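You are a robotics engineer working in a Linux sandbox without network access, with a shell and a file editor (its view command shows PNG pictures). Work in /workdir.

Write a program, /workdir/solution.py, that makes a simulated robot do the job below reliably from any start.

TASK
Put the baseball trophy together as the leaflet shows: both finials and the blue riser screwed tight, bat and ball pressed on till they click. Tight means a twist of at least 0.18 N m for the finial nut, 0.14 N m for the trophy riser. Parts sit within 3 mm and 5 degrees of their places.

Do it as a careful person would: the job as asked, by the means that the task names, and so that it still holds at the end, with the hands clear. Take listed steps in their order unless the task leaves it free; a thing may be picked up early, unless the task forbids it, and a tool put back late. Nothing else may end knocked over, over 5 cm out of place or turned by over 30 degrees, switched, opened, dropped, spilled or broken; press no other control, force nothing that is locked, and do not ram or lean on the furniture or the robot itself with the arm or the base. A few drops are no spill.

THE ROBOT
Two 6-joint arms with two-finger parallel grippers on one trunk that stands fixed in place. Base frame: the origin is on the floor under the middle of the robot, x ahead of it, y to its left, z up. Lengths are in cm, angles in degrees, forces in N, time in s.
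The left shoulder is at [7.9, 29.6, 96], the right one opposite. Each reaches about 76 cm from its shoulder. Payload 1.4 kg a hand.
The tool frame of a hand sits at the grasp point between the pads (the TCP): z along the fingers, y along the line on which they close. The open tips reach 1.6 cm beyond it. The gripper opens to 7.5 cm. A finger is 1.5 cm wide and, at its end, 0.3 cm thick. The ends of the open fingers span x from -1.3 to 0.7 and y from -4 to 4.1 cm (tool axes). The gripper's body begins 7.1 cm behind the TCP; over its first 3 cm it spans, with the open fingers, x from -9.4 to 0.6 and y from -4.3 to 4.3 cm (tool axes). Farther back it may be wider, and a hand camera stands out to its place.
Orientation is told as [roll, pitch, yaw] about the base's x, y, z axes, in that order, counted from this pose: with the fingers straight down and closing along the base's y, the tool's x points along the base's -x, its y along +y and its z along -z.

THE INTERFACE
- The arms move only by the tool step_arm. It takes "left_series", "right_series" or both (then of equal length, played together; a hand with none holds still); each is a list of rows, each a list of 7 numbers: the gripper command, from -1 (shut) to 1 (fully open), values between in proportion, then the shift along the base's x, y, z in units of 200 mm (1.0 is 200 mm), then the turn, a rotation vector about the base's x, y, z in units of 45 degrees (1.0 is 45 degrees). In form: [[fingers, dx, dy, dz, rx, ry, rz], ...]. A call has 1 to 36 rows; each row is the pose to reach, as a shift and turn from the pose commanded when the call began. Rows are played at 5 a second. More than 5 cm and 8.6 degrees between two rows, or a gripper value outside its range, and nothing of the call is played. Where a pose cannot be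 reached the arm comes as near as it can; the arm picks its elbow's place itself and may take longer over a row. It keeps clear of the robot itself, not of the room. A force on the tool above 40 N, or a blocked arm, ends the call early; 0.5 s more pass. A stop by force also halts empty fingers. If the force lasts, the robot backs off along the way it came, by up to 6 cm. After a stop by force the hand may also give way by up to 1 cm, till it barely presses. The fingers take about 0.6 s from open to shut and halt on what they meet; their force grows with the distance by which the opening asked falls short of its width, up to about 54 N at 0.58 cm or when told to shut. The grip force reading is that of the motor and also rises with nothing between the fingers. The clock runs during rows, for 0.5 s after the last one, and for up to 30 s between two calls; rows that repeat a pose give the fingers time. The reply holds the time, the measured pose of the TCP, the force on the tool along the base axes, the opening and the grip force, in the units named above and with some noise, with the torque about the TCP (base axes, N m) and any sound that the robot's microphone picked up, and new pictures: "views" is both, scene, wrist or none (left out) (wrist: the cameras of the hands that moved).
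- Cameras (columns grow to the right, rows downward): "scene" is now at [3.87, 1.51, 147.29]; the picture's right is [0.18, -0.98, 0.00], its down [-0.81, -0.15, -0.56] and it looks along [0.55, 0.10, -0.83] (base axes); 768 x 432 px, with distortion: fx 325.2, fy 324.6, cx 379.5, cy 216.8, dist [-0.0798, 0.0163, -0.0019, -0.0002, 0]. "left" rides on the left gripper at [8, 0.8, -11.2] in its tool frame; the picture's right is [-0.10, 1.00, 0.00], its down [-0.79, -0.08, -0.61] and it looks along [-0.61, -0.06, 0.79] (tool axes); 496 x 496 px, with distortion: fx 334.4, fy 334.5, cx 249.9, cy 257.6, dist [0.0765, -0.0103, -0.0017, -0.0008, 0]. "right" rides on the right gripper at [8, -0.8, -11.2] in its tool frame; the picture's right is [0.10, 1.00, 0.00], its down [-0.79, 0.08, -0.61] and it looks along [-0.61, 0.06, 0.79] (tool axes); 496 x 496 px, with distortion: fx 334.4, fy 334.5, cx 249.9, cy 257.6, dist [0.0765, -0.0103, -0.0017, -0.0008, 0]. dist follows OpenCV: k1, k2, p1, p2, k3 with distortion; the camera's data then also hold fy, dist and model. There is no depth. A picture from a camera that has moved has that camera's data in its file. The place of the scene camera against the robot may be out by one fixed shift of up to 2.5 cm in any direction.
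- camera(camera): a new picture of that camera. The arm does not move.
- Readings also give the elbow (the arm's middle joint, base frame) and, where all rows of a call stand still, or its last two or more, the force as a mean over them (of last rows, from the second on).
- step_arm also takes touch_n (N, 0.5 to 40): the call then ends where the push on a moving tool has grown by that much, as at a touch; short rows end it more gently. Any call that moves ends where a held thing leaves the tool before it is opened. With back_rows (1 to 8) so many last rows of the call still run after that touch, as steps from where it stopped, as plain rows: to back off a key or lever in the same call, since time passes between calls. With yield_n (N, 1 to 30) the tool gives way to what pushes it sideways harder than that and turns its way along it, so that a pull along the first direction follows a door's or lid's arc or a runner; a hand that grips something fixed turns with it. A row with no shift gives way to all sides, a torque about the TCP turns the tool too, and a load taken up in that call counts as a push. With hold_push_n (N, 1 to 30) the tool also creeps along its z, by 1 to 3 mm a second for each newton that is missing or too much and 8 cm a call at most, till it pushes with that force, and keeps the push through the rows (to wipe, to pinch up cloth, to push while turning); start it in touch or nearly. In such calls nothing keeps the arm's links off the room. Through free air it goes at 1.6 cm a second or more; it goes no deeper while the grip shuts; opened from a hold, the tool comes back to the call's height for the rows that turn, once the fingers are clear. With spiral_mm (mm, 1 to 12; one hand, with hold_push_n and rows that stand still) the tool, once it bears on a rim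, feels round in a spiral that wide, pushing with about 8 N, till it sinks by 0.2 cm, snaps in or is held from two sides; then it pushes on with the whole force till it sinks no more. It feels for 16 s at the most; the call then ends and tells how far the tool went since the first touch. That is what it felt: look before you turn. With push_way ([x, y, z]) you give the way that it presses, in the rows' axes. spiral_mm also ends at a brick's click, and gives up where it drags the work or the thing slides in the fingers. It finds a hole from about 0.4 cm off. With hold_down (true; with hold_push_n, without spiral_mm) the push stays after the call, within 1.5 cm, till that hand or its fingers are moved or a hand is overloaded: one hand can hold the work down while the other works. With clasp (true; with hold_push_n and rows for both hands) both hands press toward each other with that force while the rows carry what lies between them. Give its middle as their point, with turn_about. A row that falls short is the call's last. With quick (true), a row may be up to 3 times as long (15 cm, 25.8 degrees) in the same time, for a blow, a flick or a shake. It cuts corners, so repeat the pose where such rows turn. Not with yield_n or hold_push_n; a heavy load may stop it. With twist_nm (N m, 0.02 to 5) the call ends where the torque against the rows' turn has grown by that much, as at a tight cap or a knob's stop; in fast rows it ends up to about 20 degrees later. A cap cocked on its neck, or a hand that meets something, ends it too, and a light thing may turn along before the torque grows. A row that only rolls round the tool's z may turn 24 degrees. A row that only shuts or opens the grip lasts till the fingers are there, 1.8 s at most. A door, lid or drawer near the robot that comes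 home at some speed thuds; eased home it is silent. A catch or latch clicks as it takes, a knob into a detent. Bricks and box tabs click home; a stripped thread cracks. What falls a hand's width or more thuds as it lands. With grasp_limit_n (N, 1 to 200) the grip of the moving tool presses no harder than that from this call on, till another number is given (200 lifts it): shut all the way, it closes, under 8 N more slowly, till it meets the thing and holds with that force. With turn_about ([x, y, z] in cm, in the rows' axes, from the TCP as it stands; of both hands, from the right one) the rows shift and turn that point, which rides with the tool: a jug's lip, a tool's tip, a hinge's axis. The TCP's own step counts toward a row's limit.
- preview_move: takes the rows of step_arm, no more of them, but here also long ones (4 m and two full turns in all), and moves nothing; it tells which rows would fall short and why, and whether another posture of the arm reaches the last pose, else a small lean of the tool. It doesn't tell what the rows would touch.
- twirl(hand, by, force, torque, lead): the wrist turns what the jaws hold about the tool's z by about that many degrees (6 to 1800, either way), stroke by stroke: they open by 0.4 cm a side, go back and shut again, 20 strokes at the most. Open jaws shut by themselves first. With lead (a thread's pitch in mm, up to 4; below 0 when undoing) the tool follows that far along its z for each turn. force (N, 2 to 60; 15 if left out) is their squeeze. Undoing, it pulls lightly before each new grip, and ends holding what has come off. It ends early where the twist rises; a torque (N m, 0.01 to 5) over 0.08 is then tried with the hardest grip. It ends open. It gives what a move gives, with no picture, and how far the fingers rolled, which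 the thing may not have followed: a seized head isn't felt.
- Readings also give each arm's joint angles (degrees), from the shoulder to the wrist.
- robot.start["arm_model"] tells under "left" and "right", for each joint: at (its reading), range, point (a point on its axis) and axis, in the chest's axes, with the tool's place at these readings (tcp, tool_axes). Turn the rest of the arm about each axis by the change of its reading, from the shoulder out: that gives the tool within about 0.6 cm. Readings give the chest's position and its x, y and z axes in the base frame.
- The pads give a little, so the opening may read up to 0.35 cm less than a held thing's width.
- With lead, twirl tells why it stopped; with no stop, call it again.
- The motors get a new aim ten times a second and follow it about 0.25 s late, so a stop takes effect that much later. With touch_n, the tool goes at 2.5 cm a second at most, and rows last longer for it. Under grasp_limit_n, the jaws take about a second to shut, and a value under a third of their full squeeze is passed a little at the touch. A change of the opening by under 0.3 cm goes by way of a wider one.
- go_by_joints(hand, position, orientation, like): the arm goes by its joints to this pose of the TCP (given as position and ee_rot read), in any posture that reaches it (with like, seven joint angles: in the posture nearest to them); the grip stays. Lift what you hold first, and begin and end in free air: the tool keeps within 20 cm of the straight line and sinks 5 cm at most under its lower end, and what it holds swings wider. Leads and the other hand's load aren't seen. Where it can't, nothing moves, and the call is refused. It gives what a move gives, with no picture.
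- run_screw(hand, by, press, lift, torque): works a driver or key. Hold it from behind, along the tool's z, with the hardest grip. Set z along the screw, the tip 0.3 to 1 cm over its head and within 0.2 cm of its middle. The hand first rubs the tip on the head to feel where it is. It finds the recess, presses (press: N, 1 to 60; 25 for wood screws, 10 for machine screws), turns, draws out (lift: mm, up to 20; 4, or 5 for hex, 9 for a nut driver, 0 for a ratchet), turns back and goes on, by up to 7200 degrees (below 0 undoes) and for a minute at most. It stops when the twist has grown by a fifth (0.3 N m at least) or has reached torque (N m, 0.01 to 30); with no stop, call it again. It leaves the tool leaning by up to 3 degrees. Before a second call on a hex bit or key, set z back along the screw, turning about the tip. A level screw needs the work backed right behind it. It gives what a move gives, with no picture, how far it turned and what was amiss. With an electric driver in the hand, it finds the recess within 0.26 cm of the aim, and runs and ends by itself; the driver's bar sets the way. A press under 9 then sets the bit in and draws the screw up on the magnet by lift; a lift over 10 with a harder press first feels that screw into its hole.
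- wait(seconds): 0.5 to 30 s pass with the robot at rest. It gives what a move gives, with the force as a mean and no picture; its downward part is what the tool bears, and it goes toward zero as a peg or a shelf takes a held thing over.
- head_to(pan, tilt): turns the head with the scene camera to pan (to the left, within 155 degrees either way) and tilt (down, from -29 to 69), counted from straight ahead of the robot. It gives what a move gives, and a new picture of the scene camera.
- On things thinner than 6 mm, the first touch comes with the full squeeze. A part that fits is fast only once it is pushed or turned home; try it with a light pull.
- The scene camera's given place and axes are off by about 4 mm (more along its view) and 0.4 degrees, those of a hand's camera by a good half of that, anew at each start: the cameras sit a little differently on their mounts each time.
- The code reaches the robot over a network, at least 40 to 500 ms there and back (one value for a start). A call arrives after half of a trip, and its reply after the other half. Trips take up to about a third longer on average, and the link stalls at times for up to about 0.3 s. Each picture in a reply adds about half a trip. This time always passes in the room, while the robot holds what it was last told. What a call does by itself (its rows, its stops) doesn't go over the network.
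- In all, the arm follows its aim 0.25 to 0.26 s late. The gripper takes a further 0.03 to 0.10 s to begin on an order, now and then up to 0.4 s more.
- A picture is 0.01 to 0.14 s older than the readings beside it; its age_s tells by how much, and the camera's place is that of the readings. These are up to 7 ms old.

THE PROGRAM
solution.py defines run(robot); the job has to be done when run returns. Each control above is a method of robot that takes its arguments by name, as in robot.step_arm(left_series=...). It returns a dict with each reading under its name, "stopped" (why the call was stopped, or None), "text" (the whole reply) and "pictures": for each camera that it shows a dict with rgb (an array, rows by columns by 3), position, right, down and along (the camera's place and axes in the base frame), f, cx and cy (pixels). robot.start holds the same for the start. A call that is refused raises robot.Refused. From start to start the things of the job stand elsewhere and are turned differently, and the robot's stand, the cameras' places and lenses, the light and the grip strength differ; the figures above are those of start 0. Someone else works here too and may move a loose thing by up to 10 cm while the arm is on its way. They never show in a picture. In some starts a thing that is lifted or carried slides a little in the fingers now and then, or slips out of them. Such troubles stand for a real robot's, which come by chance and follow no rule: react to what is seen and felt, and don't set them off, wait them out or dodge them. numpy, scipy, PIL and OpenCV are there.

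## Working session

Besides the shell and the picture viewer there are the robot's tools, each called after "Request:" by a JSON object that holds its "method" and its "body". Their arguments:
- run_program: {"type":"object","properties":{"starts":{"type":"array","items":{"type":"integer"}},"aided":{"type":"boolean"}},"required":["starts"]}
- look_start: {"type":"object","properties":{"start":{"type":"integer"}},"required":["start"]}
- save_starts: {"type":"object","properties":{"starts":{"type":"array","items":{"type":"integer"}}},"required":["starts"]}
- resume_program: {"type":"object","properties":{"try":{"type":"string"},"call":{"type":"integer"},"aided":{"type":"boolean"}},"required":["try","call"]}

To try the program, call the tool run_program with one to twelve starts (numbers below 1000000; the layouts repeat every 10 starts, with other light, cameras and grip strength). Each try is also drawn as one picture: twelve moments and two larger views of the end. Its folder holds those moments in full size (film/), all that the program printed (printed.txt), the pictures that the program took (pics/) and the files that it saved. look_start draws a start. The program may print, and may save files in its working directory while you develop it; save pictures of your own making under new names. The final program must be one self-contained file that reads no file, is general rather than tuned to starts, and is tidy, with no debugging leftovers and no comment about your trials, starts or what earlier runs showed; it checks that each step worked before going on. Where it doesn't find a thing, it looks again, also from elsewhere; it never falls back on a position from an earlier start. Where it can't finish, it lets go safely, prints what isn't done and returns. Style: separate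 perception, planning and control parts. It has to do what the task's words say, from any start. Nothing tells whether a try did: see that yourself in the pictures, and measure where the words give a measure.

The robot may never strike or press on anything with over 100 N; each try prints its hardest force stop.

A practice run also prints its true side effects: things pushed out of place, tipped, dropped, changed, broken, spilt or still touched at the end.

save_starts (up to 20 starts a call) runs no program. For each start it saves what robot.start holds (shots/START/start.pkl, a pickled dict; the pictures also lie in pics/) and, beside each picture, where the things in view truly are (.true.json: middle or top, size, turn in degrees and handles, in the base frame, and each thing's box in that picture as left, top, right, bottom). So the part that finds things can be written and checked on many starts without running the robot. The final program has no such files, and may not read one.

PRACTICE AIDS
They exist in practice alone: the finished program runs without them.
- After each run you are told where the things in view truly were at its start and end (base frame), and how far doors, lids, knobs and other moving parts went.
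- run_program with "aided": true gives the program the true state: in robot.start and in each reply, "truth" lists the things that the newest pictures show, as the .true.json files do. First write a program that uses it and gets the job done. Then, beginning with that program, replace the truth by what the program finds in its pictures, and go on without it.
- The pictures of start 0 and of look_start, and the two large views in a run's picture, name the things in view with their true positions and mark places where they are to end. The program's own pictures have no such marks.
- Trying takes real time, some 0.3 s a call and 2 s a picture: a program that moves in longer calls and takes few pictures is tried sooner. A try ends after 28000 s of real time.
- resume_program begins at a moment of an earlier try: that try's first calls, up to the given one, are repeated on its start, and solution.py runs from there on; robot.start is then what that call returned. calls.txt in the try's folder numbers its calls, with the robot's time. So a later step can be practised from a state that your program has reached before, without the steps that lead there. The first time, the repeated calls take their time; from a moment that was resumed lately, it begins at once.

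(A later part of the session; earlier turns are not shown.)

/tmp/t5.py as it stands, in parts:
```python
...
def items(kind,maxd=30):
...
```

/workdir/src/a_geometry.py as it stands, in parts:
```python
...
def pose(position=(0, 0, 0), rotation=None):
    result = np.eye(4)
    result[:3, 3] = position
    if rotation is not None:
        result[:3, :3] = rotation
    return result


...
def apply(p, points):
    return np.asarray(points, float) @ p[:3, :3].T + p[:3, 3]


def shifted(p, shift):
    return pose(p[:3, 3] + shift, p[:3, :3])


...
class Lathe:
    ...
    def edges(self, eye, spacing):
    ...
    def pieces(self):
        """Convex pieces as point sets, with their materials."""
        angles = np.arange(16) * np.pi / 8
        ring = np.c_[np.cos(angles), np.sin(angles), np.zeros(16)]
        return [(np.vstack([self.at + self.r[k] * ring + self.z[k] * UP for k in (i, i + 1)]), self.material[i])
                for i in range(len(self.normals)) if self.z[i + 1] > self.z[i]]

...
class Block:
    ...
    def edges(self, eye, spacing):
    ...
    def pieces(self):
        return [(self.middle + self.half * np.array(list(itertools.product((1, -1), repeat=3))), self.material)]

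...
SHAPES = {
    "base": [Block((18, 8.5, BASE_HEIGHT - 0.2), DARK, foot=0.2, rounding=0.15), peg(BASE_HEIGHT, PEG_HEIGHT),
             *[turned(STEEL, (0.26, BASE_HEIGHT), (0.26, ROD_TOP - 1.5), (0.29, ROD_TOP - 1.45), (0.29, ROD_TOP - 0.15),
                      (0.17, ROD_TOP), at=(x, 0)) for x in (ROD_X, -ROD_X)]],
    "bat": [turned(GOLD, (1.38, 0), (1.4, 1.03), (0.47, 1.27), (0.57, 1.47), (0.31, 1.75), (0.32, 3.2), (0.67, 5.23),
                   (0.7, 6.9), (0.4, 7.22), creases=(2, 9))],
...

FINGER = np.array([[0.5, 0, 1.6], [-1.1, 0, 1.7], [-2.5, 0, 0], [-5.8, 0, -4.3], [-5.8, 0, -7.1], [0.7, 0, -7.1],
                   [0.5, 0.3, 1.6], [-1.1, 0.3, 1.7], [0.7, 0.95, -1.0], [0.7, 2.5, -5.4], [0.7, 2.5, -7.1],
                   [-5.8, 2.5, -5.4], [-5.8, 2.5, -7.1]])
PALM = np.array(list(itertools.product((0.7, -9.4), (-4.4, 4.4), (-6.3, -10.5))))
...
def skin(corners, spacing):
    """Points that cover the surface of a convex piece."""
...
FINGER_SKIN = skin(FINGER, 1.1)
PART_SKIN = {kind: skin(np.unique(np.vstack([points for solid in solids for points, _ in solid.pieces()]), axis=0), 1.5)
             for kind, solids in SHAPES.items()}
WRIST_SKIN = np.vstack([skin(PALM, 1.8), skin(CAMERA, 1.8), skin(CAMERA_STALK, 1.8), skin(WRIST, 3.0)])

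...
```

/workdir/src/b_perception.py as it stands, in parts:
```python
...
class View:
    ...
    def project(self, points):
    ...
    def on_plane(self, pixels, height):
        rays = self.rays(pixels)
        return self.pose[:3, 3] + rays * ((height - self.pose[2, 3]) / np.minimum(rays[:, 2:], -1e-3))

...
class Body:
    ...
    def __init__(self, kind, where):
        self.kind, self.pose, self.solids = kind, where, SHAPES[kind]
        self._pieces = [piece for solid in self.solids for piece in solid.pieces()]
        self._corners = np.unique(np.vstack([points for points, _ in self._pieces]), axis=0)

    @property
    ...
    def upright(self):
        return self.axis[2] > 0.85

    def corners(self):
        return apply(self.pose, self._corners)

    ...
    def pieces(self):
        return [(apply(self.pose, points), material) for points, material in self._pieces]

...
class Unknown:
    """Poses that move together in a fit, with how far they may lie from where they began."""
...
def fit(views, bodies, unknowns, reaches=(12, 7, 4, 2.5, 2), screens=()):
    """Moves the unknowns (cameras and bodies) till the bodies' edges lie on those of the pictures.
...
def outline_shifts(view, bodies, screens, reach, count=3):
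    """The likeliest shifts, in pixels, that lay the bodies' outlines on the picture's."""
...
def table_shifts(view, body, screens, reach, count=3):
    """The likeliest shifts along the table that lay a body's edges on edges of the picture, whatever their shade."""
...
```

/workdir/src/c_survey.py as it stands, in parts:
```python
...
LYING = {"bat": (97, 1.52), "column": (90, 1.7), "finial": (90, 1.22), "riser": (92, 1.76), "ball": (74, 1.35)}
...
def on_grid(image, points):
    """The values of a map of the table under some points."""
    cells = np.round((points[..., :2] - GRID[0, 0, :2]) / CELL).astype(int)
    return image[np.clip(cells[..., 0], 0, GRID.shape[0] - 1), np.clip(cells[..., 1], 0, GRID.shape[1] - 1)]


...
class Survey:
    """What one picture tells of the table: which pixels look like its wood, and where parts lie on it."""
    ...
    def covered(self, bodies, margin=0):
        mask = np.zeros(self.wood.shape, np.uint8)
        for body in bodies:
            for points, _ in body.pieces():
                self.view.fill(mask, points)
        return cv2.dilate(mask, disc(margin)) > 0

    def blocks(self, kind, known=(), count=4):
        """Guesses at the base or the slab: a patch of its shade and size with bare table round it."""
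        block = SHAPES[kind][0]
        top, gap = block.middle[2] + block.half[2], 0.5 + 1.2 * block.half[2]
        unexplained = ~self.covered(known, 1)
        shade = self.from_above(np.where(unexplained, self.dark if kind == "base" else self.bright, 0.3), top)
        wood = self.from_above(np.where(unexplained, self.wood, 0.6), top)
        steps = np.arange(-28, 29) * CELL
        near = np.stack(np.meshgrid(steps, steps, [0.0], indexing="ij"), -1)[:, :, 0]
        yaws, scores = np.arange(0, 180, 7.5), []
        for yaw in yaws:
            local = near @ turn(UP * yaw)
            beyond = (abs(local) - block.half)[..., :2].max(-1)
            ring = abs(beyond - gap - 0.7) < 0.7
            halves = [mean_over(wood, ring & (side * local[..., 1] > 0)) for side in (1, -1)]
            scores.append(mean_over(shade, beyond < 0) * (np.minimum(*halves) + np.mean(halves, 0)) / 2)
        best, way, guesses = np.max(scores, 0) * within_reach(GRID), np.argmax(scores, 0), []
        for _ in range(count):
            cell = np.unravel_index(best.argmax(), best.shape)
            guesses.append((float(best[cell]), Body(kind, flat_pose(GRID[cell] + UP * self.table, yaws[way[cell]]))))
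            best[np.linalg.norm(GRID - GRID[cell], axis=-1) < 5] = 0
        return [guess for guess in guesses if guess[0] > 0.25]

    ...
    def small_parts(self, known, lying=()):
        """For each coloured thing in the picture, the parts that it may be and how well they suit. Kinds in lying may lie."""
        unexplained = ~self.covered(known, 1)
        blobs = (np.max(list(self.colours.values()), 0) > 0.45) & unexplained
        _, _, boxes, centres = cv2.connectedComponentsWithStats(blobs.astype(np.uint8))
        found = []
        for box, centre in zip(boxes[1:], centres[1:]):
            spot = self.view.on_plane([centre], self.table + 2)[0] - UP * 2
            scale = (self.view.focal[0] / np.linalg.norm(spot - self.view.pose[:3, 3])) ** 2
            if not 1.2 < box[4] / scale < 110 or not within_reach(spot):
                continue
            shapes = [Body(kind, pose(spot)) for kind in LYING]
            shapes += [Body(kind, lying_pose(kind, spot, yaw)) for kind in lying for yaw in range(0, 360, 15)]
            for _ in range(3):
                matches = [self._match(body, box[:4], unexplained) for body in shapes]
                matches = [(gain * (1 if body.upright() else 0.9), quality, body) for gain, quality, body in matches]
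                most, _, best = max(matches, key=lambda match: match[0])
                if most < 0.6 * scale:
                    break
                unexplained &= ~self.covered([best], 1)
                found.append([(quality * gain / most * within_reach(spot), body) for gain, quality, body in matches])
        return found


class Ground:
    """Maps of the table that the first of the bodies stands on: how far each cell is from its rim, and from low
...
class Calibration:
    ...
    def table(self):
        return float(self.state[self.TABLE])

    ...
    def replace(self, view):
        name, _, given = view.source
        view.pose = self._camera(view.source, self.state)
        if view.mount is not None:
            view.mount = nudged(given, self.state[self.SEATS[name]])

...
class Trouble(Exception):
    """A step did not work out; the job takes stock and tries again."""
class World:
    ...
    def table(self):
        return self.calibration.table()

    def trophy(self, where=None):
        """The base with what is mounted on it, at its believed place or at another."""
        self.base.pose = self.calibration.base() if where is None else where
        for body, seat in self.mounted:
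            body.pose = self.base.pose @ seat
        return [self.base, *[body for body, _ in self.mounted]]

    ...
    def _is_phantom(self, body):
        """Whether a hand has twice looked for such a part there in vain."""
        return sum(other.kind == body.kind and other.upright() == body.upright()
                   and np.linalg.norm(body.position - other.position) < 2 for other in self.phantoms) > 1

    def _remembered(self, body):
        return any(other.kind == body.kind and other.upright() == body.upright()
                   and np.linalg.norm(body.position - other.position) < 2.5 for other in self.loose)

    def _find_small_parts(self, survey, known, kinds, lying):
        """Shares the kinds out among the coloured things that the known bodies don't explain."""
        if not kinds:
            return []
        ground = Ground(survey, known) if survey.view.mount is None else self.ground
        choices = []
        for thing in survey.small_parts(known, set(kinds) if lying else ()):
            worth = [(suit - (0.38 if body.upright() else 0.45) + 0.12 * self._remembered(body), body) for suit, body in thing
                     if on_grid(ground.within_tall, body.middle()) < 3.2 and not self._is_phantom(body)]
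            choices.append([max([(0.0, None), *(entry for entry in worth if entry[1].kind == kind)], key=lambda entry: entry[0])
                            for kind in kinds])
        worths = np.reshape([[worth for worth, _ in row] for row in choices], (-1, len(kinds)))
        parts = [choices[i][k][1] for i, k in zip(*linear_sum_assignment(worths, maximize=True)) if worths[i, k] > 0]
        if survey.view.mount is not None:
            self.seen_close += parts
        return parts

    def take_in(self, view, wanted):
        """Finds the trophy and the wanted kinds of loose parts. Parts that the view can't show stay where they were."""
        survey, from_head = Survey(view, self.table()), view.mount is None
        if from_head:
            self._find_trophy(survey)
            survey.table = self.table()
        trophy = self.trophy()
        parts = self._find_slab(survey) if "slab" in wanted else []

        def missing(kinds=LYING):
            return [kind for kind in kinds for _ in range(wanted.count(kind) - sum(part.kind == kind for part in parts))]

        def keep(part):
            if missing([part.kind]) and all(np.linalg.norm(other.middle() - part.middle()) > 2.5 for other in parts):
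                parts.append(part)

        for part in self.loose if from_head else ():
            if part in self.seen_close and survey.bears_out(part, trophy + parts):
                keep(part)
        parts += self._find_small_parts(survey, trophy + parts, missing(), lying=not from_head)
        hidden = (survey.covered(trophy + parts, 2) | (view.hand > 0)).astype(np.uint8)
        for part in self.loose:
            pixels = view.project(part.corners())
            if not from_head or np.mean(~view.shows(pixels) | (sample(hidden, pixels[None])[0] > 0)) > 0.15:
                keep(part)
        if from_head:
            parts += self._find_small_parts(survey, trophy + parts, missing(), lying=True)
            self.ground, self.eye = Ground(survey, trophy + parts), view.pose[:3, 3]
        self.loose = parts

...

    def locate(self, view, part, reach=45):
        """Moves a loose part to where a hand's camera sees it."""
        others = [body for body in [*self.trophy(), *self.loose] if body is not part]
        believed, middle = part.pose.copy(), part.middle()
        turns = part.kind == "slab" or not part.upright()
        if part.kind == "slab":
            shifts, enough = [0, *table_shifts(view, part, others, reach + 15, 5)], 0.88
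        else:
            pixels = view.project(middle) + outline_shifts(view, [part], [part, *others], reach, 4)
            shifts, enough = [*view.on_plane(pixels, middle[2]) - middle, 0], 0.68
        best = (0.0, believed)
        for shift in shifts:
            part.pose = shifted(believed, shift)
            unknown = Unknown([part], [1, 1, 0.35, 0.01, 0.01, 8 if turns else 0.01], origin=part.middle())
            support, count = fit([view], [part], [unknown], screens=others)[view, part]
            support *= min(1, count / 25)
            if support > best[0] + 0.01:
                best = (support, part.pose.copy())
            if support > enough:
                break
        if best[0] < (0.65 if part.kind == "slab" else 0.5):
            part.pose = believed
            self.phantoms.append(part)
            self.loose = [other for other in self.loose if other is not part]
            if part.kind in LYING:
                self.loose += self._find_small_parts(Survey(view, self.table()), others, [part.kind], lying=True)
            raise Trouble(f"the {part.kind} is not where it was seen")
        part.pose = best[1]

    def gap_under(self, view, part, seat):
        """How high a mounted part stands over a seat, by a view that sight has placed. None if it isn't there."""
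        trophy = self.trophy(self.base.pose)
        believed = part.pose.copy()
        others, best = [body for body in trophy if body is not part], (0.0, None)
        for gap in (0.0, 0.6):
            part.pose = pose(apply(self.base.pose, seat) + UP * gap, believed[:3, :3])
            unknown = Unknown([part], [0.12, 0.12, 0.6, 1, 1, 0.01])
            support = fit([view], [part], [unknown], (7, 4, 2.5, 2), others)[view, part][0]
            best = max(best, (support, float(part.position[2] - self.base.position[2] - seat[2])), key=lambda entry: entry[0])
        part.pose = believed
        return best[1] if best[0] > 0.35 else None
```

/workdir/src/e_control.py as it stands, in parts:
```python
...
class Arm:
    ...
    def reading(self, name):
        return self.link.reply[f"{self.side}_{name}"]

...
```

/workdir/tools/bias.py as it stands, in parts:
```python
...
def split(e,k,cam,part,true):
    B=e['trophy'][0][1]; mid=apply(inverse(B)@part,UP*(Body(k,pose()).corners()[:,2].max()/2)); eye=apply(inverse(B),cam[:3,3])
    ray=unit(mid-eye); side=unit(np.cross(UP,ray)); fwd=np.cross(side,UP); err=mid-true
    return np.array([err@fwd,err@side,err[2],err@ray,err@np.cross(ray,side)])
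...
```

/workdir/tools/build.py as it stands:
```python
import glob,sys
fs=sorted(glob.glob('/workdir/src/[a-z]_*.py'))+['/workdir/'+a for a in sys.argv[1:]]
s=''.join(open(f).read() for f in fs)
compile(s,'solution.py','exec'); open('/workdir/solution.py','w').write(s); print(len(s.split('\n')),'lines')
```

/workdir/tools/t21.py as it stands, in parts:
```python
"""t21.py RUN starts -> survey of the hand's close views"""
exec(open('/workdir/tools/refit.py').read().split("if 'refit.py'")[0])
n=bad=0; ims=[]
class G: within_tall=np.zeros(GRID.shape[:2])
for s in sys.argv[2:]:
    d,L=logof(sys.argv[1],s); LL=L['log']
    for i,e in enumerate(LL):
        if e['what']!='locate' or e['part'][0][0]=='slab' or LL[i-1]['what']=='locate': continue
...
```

View /workdir/view/a.png

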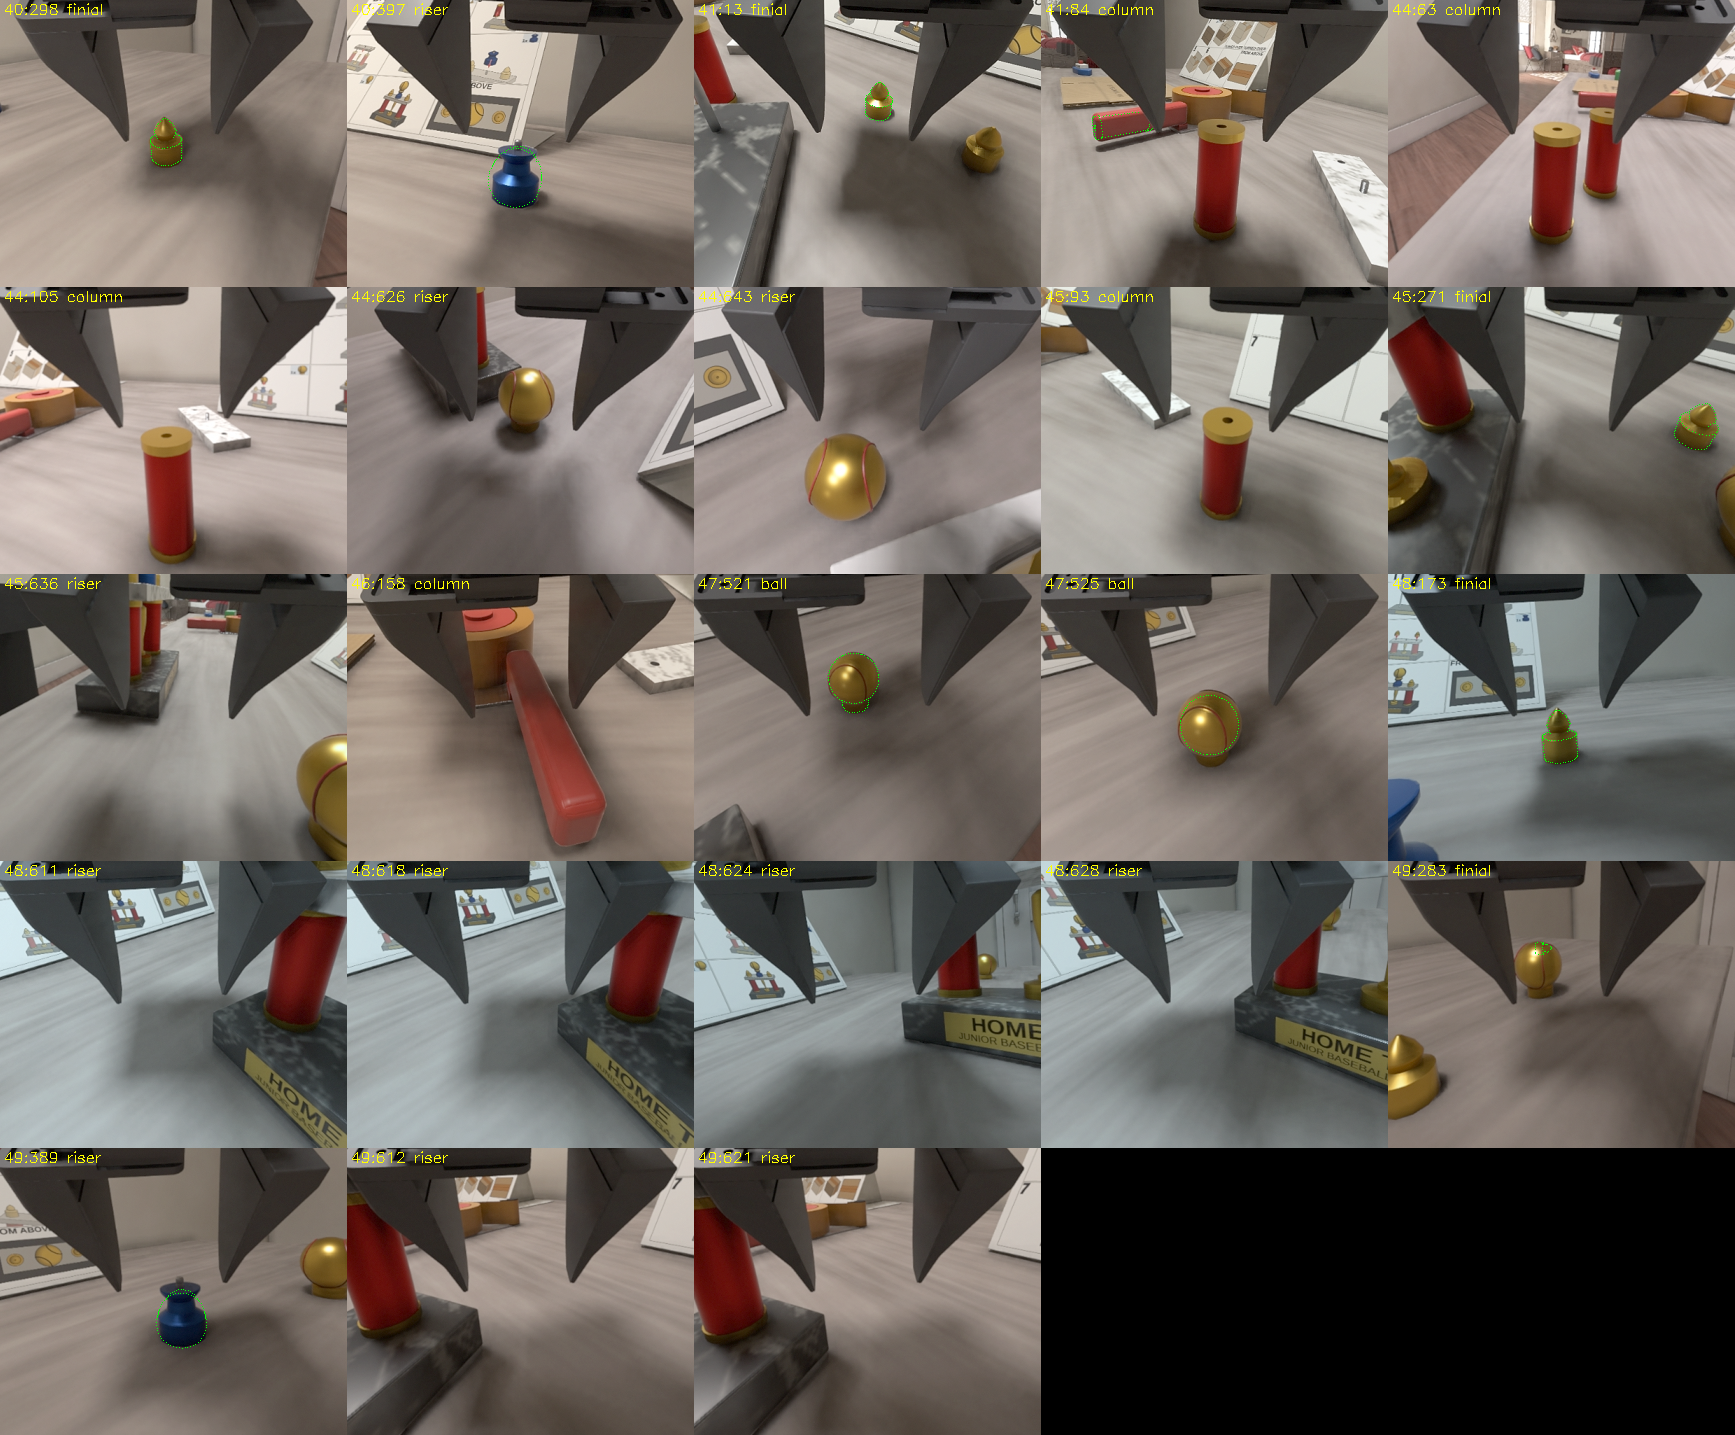

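```bash
cd /workdir; cat /tmp/mem.txt | cut -c1-150 | grep -v "^48\|^44"; python3 - <<'EOF'
def sub(f,a,b,n=1):
    s=open(f).read(); assert s.count(a)==n,(f,a,s.count(a)); open(f,'w').write(s.replace(a,b))
A,B,C,D,E,F,G=[f'src/{x}.py' for x in 'a_geometry b_perception c_survey d_planning e_control f_hand g_job'.split()]
sub(A,'''PART_SKIN = {kind: skin(np.unique(np.vstack([points for solid in solids for points, _ in solid.pieces()]), axis=0), 1.5)
             for kind, solids in SHAPES.items()}
''','''PART_SKIN = {kind: skin(corners, 1.5) for kind, corners in CORNERS.items()}
''')
sub(A,'''}

FINGER = np.array''','''}
PIECES = {kind: [piece for solid in solids for piece in solid.pieces()] for kind, solids in SHAPES.items()}
CORNERS = {kind: np.unique(np.vstack([points for points, _ in pieces]), axis=0) for kind, pieces in PIECES.items()}

FINGER = np.array''')
sub(B,'''        self._pieces = [piece for solid in self.solids for piece in solid.pieces()]
        self._corners = np.unique(np.vstack([points for points, _ in self._pieces]), axis=0)
''','')
sub(B,'apply(self.pose, self._corners)','apply(self.pose, CORNERS[self.kind])')
sub(B,'for points, material in self._pieces]','for points, material in PIECES[self.kind]]')
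sub(C,'''            for _ in range(3):
                matches =''','''            for body in shapes:
                body.pose = shifted(body.pose, self.view.on_plane([centre], body.middle()[2])[0] - body.middle())
            for _ in range(3):
                matches =''')
s=open(C).read()
a=s.index('    def _find_small_parts'); b=s.index("    def take_in")
s=s[:a]+'''    def _worth(self, view, readings, known):
        """The best of several readings of one thing as one kind of part: (worth, part). A hand's view is close enough
        to check them by their edges."""
        readings = sorted(readings, key=lambda reading: (not reading[1].upright(), -reading[0]))[:4]
        rated = [(0.0, None)]
        for suit, part in readings:
            if view.mount is not None:
                suit = self._fit_part(view, part, known, 20) - 0.2 if suit > 0.35 else 0.0
            if not self._is_phantom(part):
                rated.append((suit - (0.38 if part.upright() else 0.45) + 0.12 * self._remembered(part), part))
        return max(rated, key=lambda entry: entry[0])

    def _find_small_parts(self, survey, known, kinds, lying):
        """Shares the kinds out among the coloured things that the known bodies don't explain."""
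        if not kinds:
            return []
        view, choices = survey.view, []
        ground = Ground(survey, known) if view.mount is None else self.ground
        for thing in survey.small_parts(known, set(kinds) if lying else ()):
            thing = [(suit, part) for suit, part in thing if on_grid(ground.within_tall, part.middle()) < 3.2]
            best = {kind: self._worth(view, [reading for reading in thing if reading[1].kind == kind], known) for kind in set(kinds)}
            choices.append([best[kind] for kind in kinds])
        worths = np.reshape([[worth for worth, _ in row] for row in choices], (-1, len(kinds)))
        parts = [choices[i][k][1] for i, k in zip(*linear_sum_assignment(worths, maximize=True)) if worths[i, k] > 0]
        if view.mount is not None:
            self.seen_close += parts
        return parts

'''+s[b:]
a=s.index('    def locate(self'); b=s.index("    def gap_under")
s=s[:a]+'''    def _fit_part(self, view, part, others, reach):
        """Moves a part along the table to where its edges are borne out best, up to so many pixels. Returns how well."""
        believed, middle = part.pose.copy(), part.middle()
        turns = part.kind == "slab" or not part.upright()
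        if part.kind == "slab":
            shifts, enough = [0, *table_shifts(view, part, others, reach + 15, 5)], 0.88
        else:
            pixels = view.project(middle) + outline_shifts(view, [part], [part, *others], reach, 4)
            shifts, enough = [*view.on_plane(pixels, middle[2]) - middle, 0], 0.68
        best = (0.0, believed)
        for shift in shifts:
            part.pose = shifted(believed, shift)
            unknown = Unknown([part], [1, 1, 0.35, 0.01, 0.01, 8 if turns else 0.01], origin=part.middle())
            support, count = fit([view], [part], [unknown], screens=others)[view, part]
            support *= min(1, count / 25)
            if support > best[0] + 0.01:
                best = (support, part.pose.copy())
            if support > enough:
                break
        part.pose = best[1]
        return best[0]

    def locate(self, view, part):
        """Moves a loose part to where a hand's camera sees it. If it isn't near, the rest of the view is searched."""
        others, believed = [body for body in [*self.trophy(), *self.loose] if body is not part], part.pose.copy()
        if self._fit_part(view, part, others, 45) < (0.65 if part.kind == "slab" else 0.5):
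            part.pose = believed
            self.phantoms.append(part)
            self.loose = [other for other in self.loose if other is not part]
            if part.kind in LYING:
                self.loose += self._find_small_parts(Survey(view, self.table()), others, [part.kind], lying=True)
            raise Trouble(f"the {part.kind} is not where it was seen")

'''+s[b:]
open(C,'w').write(s)
EOF
(timeout 500 python3 tools/t20.py 024 40 41 42 43 44 45 46 47 48 49 > /tmp/mem.txt 2>&1 &) ; timeout 500 python3 tools/t21.py 024 40 41 42 43 44 45 46 47 48 49; sleep 15; cat /tmp/mem.txt | cut -c1-150 | grep -v "^48\|^44"; grep -h " locate [a-z]" runs/02[34]*/trace.txt | awk '{k=$4; sub(/.*\] *\[/,""); sub(/.*tilt [0-9]* \[/,""); gsub(/[],]/,""); m=0; for(i=1;i<=NF;i++) if($i+0>m&&$i+0<=1)m=$i+0; if(m<0.64) printf "%s %s; ",k,m}'
```

```text
40 397 riser [] 1.2s
41 13 finial [(np.True_, [5.7, 3.3, -0.1])] 1.6s
41 84 column [] 1.0s
42 279 finial [(np.False_, [-1.1, 0.8, 1.4])] 0.7s
44 626 riser [] 0.0s
44 643 riser [] 0.6s
45 171 finial [(np.False_, [-1.2, 0.2, 1.4])] 1.7s
45 271 finial [(np.True_, [7.6, -6.8, 0.1])] 0.6s
45 275 finial [(np.False_, [27.1, 2.4, 1.2])] 0.8s
45 636 riser [] 0.5s
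46 158 column [] 1.5s
47 521 ball [(np.True_, [5.2, -3.1, 0.2])] 0.6s
48 189 finial [(np.False_, [-1.3, -0.2, 1.4])] 0.5s
48 312 finial [(np.False_, [-0.8, 0.8, 1.2])] 0.6s
48 611 riser [] 0.5s
48 618 riser [] 0.7s
48 624 riser [] 0.5s
48 628 riser [] 0.5s
49 283 finial [] 0.5s
49 612 riser [] 0.2s
49 621 riser [] 0.2s
101 21
237 11
finial 0.55; finial 0.6; slab 0.56; finial 0.63; bat 0.58; bat 0.56; finial 0.63; finial 0.63; riser 0.61; finial 0.61; finial 0.63; ball 0.63; riser 0.62; 
```

```bash
cd /workdir; python3 - <<'EOF'
def sub(f,a,b,n=1):
    s=open(f).read(); assert s.count(a)==n,(f,a,s.count(a)); open(f,'w').write(s.replace(a,b))
C='src/c_survey.py'
sub(C,'''0.12 * self._remembered(part), part))
''','''0.12 * self._remembered(part), part))
            if part.upright() and rated[-1][0] > 0:
                break
''')
sub(C,'''        unexplained = ~self.covered(known, 1)
        blobs =''','''        unexplained = ~self.covered(known, 1 if self.view.mount is None else 10)
        blobs =''')
EOF
timeout 500 python3 tools/t21.py 024 42 45 48 | grep -v "riser \[\]"; cat tools/fake.py | head -90
```

```text
45 271 finial [(np.True_, [7.6, -6.8, 0.1])] 0.3s
45 275 finial [(np.False_, [27.1, 2.4, 1.2])] 0.7s
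36 7
"""dry run of the job's logic on a kinematic robot with true perception"""
exec(open('/workdir/tools/dev.py').read())
import os
L=int(sys.argv[1]); VERB=len(sys.argv)>2
PIC={s%10:sorted(glob.glob(f'/workdir/runs/021_start{s}/pics/*scene.png'))[-1] for s in (20,21,22,23,25,26,27,28)}
PIC[9]='/workdir/shots/9/pics/000_scene.png'; PIC[4]='/workdir/shots/24/pics/000_scene.png'
for f in glob.glob('/workdir/tools/parked/*.png'): PIC[int(os.path.basename(f)[0])]=f
T=true_bodies(L); T=[b for k,b in enumerate(T) if not any(o.kind==b.kind and np.linalg.norm(o.position-b.position)<1 for o in T[:k])]; BASE=[b for b in T if b.kind=='base'][0]
_p=json.load(open(PIC[L][:-4]+'.json')); _p['rgb']=cv2.imread(PIC[L])[...,::-1].copy(); v=View(_p); cal=Calibration(74.); W0=World(cal); cal.place(v,'scene'); W0.take_in(v,[st.kind for st in LEAFLET])
v.pose=shifted(v.pose,BASE.position-W0.trophy()[0].position); GROUND=Ground(Survey(v,74.),[BASE]+[b for b in T if b is not BASE]); EYE=v.pose[:3,3]
MOUNTED=[]
class Fake:
    class Refused(Exception): pass
    def __init__(s):
        st=pickle.load(open(f'/workdir/shots/{L}/start.pkl','rb')); s.clock=0; s.q={}; s.cmd={}; s.w={}; s.held={}; s.turned=0; s.calls=0; s.pics=0; s.worst=(9,'')
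        for side in SIDES:
            t=pose(st[side+'_position'],Rotation.from_euler('xyz',st[side+'_ee_rot'],degrees=True).as_matrix()@FINGERS_DOWN)
            s.q[side]=KINEMATICS[side].joints(t); s.cmd[side]=t; s.w[side]=7.5; s.held[side]=None
        s.start=s.reply()
    def tool(s,side): return KINEMATICS[side].forward(s.q[side])
    def reply(s,stopped=None,text=''):
        r=dict(clock=s.clock,stopped=stopped,text=text,pictures={k:None for k in ('left','right','scene')})
        for side in SIDES:
            t=s.tool(side); r[side+'_position']=list(t[:3,3]); r[side+'_ee_rot']=list(Rotation.from_matrix(t[:3,:3]@FINGERS_DOWN).as_euler('xyz',degrees=True))
            r[side+'_grip_width']=s.w[side]; r[side+'_moment']=[0,0,max(0,s.turned-2400)*.016 if s.held[side] else 0]; r[side+'_joint angles']=list(np.insert(s.q[side],2,0))
        return r
    def head_to(s,pan,tilt): s.clock+=2; s.pics+=1; return s.reply()
    def step_arm(s,left_series=None,right_series=None,**o):
        side='left' if left_series else 'right'; rows=np.array(left_series or right_series); K=KINEMATICS[side]; c0=s.cmd[side]; s.calls+=1
        assert 1<=len(rows)<=36; prev=np.zeros(7); text=''; stopped=None; s.clock+=1.0+.2*len(rows); s.pics+=o.get('views','none')!='none'
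        if 'spiral_mm' in o:
            b,g=s.held[side]; base_z=(inverse(BASE.pose)@b.pose)[2,3]; st=LEAFLET[len(MOUNTED)]
            d=min(8.3,base_z-st.seat[2]-(.65 if st.twist else 0)); s.cmd[side]=shifted(s.tool(side),-UP*d); s.q[side]=K.joints(s.cmd[side]); b.pose=s.tool(side)@g; s.clock+=10
            return s.reply()
        for r in rows:
            k=3 if o.get('quick') else 1
            if np.linalg.norm(r[1:4]-prev[1:4])*20>5*k or np.linalg.norm(turn_of(turn(r[4:]*45)@turn(prev[4:]*45).T))>8.6*k: raise s.Refused('row too long')
            prev=r; c=nudged(c0,np.r_[r[1:4]*20,r[4:]*45]); q=K.joints(c)
            if q is None or K.margin(c)<0: text='out of reach'; print('   !! out of reach',side,c[:3,3],q); break
            s.cmd[side]=c; p=Arm.play(q); old=s.tool(side); s.q[side]=np.clip(s.q[side],q-p,q+p); t=s.tool(side); want=(r[0]+1)*3.75
            if s.held[side] and want>s.w[side]+.2:
                b,g=s.held[side]; s.held[side]=None
                if b is not BASE and b not in MOUNTED:
                    st=LEAFLET[len(MOUNTED)]; loc=inverse(BASE.pose)@b.pose
                    if np.linalg.norm(loc[:3,3]-st.seat)<2.5: b.pose=BASE.pose@flat_pose(st.seat,heading(loc[:,0])); MOUNTED.append(b); s.turned=0
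                    else:
                        if abs(b.position[2]-74)>.7: print('   !! dropped',b.kind,b.position)
                        b.pose=flat_pose([*b.position[:2],74],heading(b.pose[:,0]))
            if not s.held[side]:
                s.w[side]=want
                if want<.1:
                    pad=apply(t,PAD); b=min(T,key=lambda b:b.clearance(pad[None])[0]+.01*np.linalg.norm(b.middle()-pad))
                    if b.clearance(pad[None])[0]<.3:
                        s.held[side]=(b,inverse(t)@b.pose); s.w[side]=GRIPS[b.kind].width
                        if b.kind=='slab' and np.linalg.norm((pad-b.position)[:2])>4: s.w[side]=5.1
            else:
                b,g=s.held[side]
                if b in MOUNTED:
                    s.turned-=difference(t,old)[5]
                    if s.turned>2400 and 'twist_nm' in o: stopped='twist'; break
                elif b is BASE or s.w[side]==5.1: b.pose=shifted(b.pose,difference(t,old)[:3]*[1,1,0])
                else:
                    b.pose=t@g; st=LEAFLET[len(MOUNTED)]; loc=inverse(BASE.pose)@b.pose
                    if np.linalg.norm(loc[:3,3]-st.seat)<.5 and b.kind in('bat','ball'): text='heard: snap'
                    if np.linalg.norm(loc[:3,3]-st.seat)<1.5 and b.kind in('bat','ball'): s.n=getattr(s,'n',0)+1
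            pts=apply(t,hand_points(s.w[side])); hb=s.held[side][0] if s.held[side] else None
            for b in T:
                if b is not hb:
                    d=b.clearance(pts).min()
                    if d<.05 and not(b.kind=='riser' and b in MOUNTED and hb is None) and np.linalg.norm((apply(t,PAD)-b.position)[:2])>1: s.hits.add((b.kind,len(MOUNTED),hb.kind if hb else None))
                    if hb is not None and hb not in MOUNTED and b is not BASE and b not in MOUNTED and min(b.clearance(hb.corners()).min(),hb.clearance(b.corners()).min())<.05: s.hits.add((b.kind,len(MOUNTED),'by '+hb.kind))
            if pts[:,2].min()<73.8: s.hits.add(('table',len(MOUNTED),hb.kind if hb else None))
            if on_grid(GROUND.tall,pts).min()==0: s.hits.add(('tall',len(MOUNTED)))
            if on_grid(GROUND.low,pts[pts[:,2]<79]).min(initial=1)==0: s.hits.add(('low',len(MOUNTED)))
        return s.reply(stopped,text)
R=Fake(); R.hits=set()
class FV:
    def __init__(s,p,tool=None,opening=None): s.t=tool; s.mount=tool
View=FV; Calibration.place=lambda *a:None
def take_in(W,view,wanted):
    W.base=W.base or Body('base',pose()); W.calibration.state[30]=74; W.calibration.loosen_base(0,0,BASE.pose); W.ground=GROUND; W.eye=EYE
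    W.loose=[Body(b.kind,b.pose.copy()) for b in T if b is not BASE and b not in MOUNTED]
def sight(W,view,part=None,grip=None,calibrated=True): W.calibration.loosen_base(0,0,BASE.pose); W.trophy(); return inverse(BASE.pose)@view.t
World.take_in=take_in; World.sight=sight; World.locate=lambda *a,**k:None; World.gap_under=lambda W,v,p,seat:max(0,.6-R.turned/3600) if p.kind in('finial','riser') else 0.
World.measure_grip=lambda W,view,part,grip:[h[1] for h in R.held.values() if h][0]
def wrap(cls,name,fmt):
    f=getattr(cls,name)
    def g(s,*a,**k):
        t=time.process_time(); r=f(s,*a,**k); dt=time.process_time()-t; m=fmt(s,a,r)
        if m and (cls is not Planner or VERB or dt>2): print(f'  {R.clock:5.0f} {name} {m}'+(f' [{dt:.1f}s]' if cls is Planner else ''))
```

```bash
cd /workdir; for L in 0 1 2 3 4; do (timeout 200 python3 tools/fake.py $L > /tmp/f$L.txt 2>&1; timeout 200 python3 tools/fake.py $((L+5)) > /tmp/f$((L+5)).txt 2>&1) & if [ $((L%2)) = 1 ]; then wait; fi; done; wait; for L in 0 1 2 3 4 5 6 7 8 9; do echo "== $L"; grep -v "is on,\|take\|put_down\|mount\|screw" /tmp/f$L.txt | tail -5 | cut -c1-200; done
```

```text
== 0
    851 pick right riser [ 70. -12.] lean 49 ease 4.1
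    897 pick left riser [50. 16.] lean 16 ease 4.8
   1114 pick left ball [42.  8.] lean 24 ease 5.3
the trophy is put together
  clock 1143 calls 480 pics 121 cpu 19 hits set()
== 1
    688 pick right finial [ 50. -36.] lean 16 ease 4.8
    909 pick right riser [41.  9.] lean 16 ease 5.3
   1128 pick right ball [ 61. -33.] lean 24 ease 5.2
the trophy is put together
  clock 1159 calls 480 pics 121 cpu 20 hits set()
== 2
    843 pick right finial [ 63. -12.] lean 32 ease 4.8
   1063 pick right riser [ 50. -46.] lean 16 ease 5.3
   1279 pick right ball [ 40. -44.] lean 24 ease 5.3
the trophy is put together
  clock 1308 calls 540 pics 141 cpu 24 hits {('slab', 6, 'finial')}
== 3
    758 pick right finial [ 51. -20.] lean 16 ease 4.0
    976 pick right riser [ 40. -46.] lean 16 ease 5.3
   1194 pick right ball [ 58. -23.] lean 24 ease 5.2
the trophy is put together
  clock 1225 calls 508 pics 131 cpu 23 hits set()
== 4
    729 pick right finial [32. -1.] lean 8 ease 5.1
    951 pick right riser [ 41. -33.] lean 24 ease 4.4
   1171 pick right ball [ 41. -25.] lean 24 ease 5.2
the trophy is put together
  clock 1201 calls 484 pics 119 cpu 19 hits {('table', 3, 'slab'), ('tall', 5), ('table', 3, None)}
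== 5
    687 pick right finial [ 54. -22.] lean 24 ease 4.7
    906 pick right riser [ 34. -38.] lean 0 ease 3.5
   1128 pick right ball [ 46. -29.] lean 32 ease 3.3
the trophy is put together
  clock 1159 calls 479 pics 121 cpu 20 hits set()
== 6
    841 pick left riser [43. -7.] lean 16 ease 5.3
   1077 pick right ball [ 55. -20.] lean 24 ease 5.3
   1119 pick left ball [40.  0.] lean 24 ease 5.3
the trophy is put together
  clock 1148 calls 479 pics 121 cpu 17 hits set()
== 7
    937 pick left riser [56. 42.] lean 16 ease 5.3
   1156 pick right ball [ 66. -28.] lean 32 ease 4.9
   1198 pick left ball [46.  6.] lean 24 ease 5.2
the trophy is put together
  clock 1227 calls 508 pics 131 cpu 21 hits set()
== 8
    924 pick left riser [50. -2.] lean 24 ease 5.1
   1142 pick right ball [ 48. -21.] lean 24 ease 5.3
   1184 pick left ball [46.  6.] lean 24 ease 5.2
the trophy is put together
  clock 1213 calls 507 pics 131 cpu 19 hits set()
== 9
    969 pick left riser [46.  8.] lean 16 ease 5.3
   1203 pick right ball [ 50. -26.] lean 24 ease 5.3
   1245 pick left ball [46.  8.] lean 24 ease 5.3
the trophy is put together
  clock 1273 calls 525 pics 136 cpu 18 hits set()
```

```bash
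cd /workdir; python3 tools/build.py tools/trace.py; cp -r src old/src_025; python3 -c "import ast;ast.parse(open('solution.py').read())"; python3 -m pyflakes solution.py 2>/dev/null | head
```

```text
2454 lines
```

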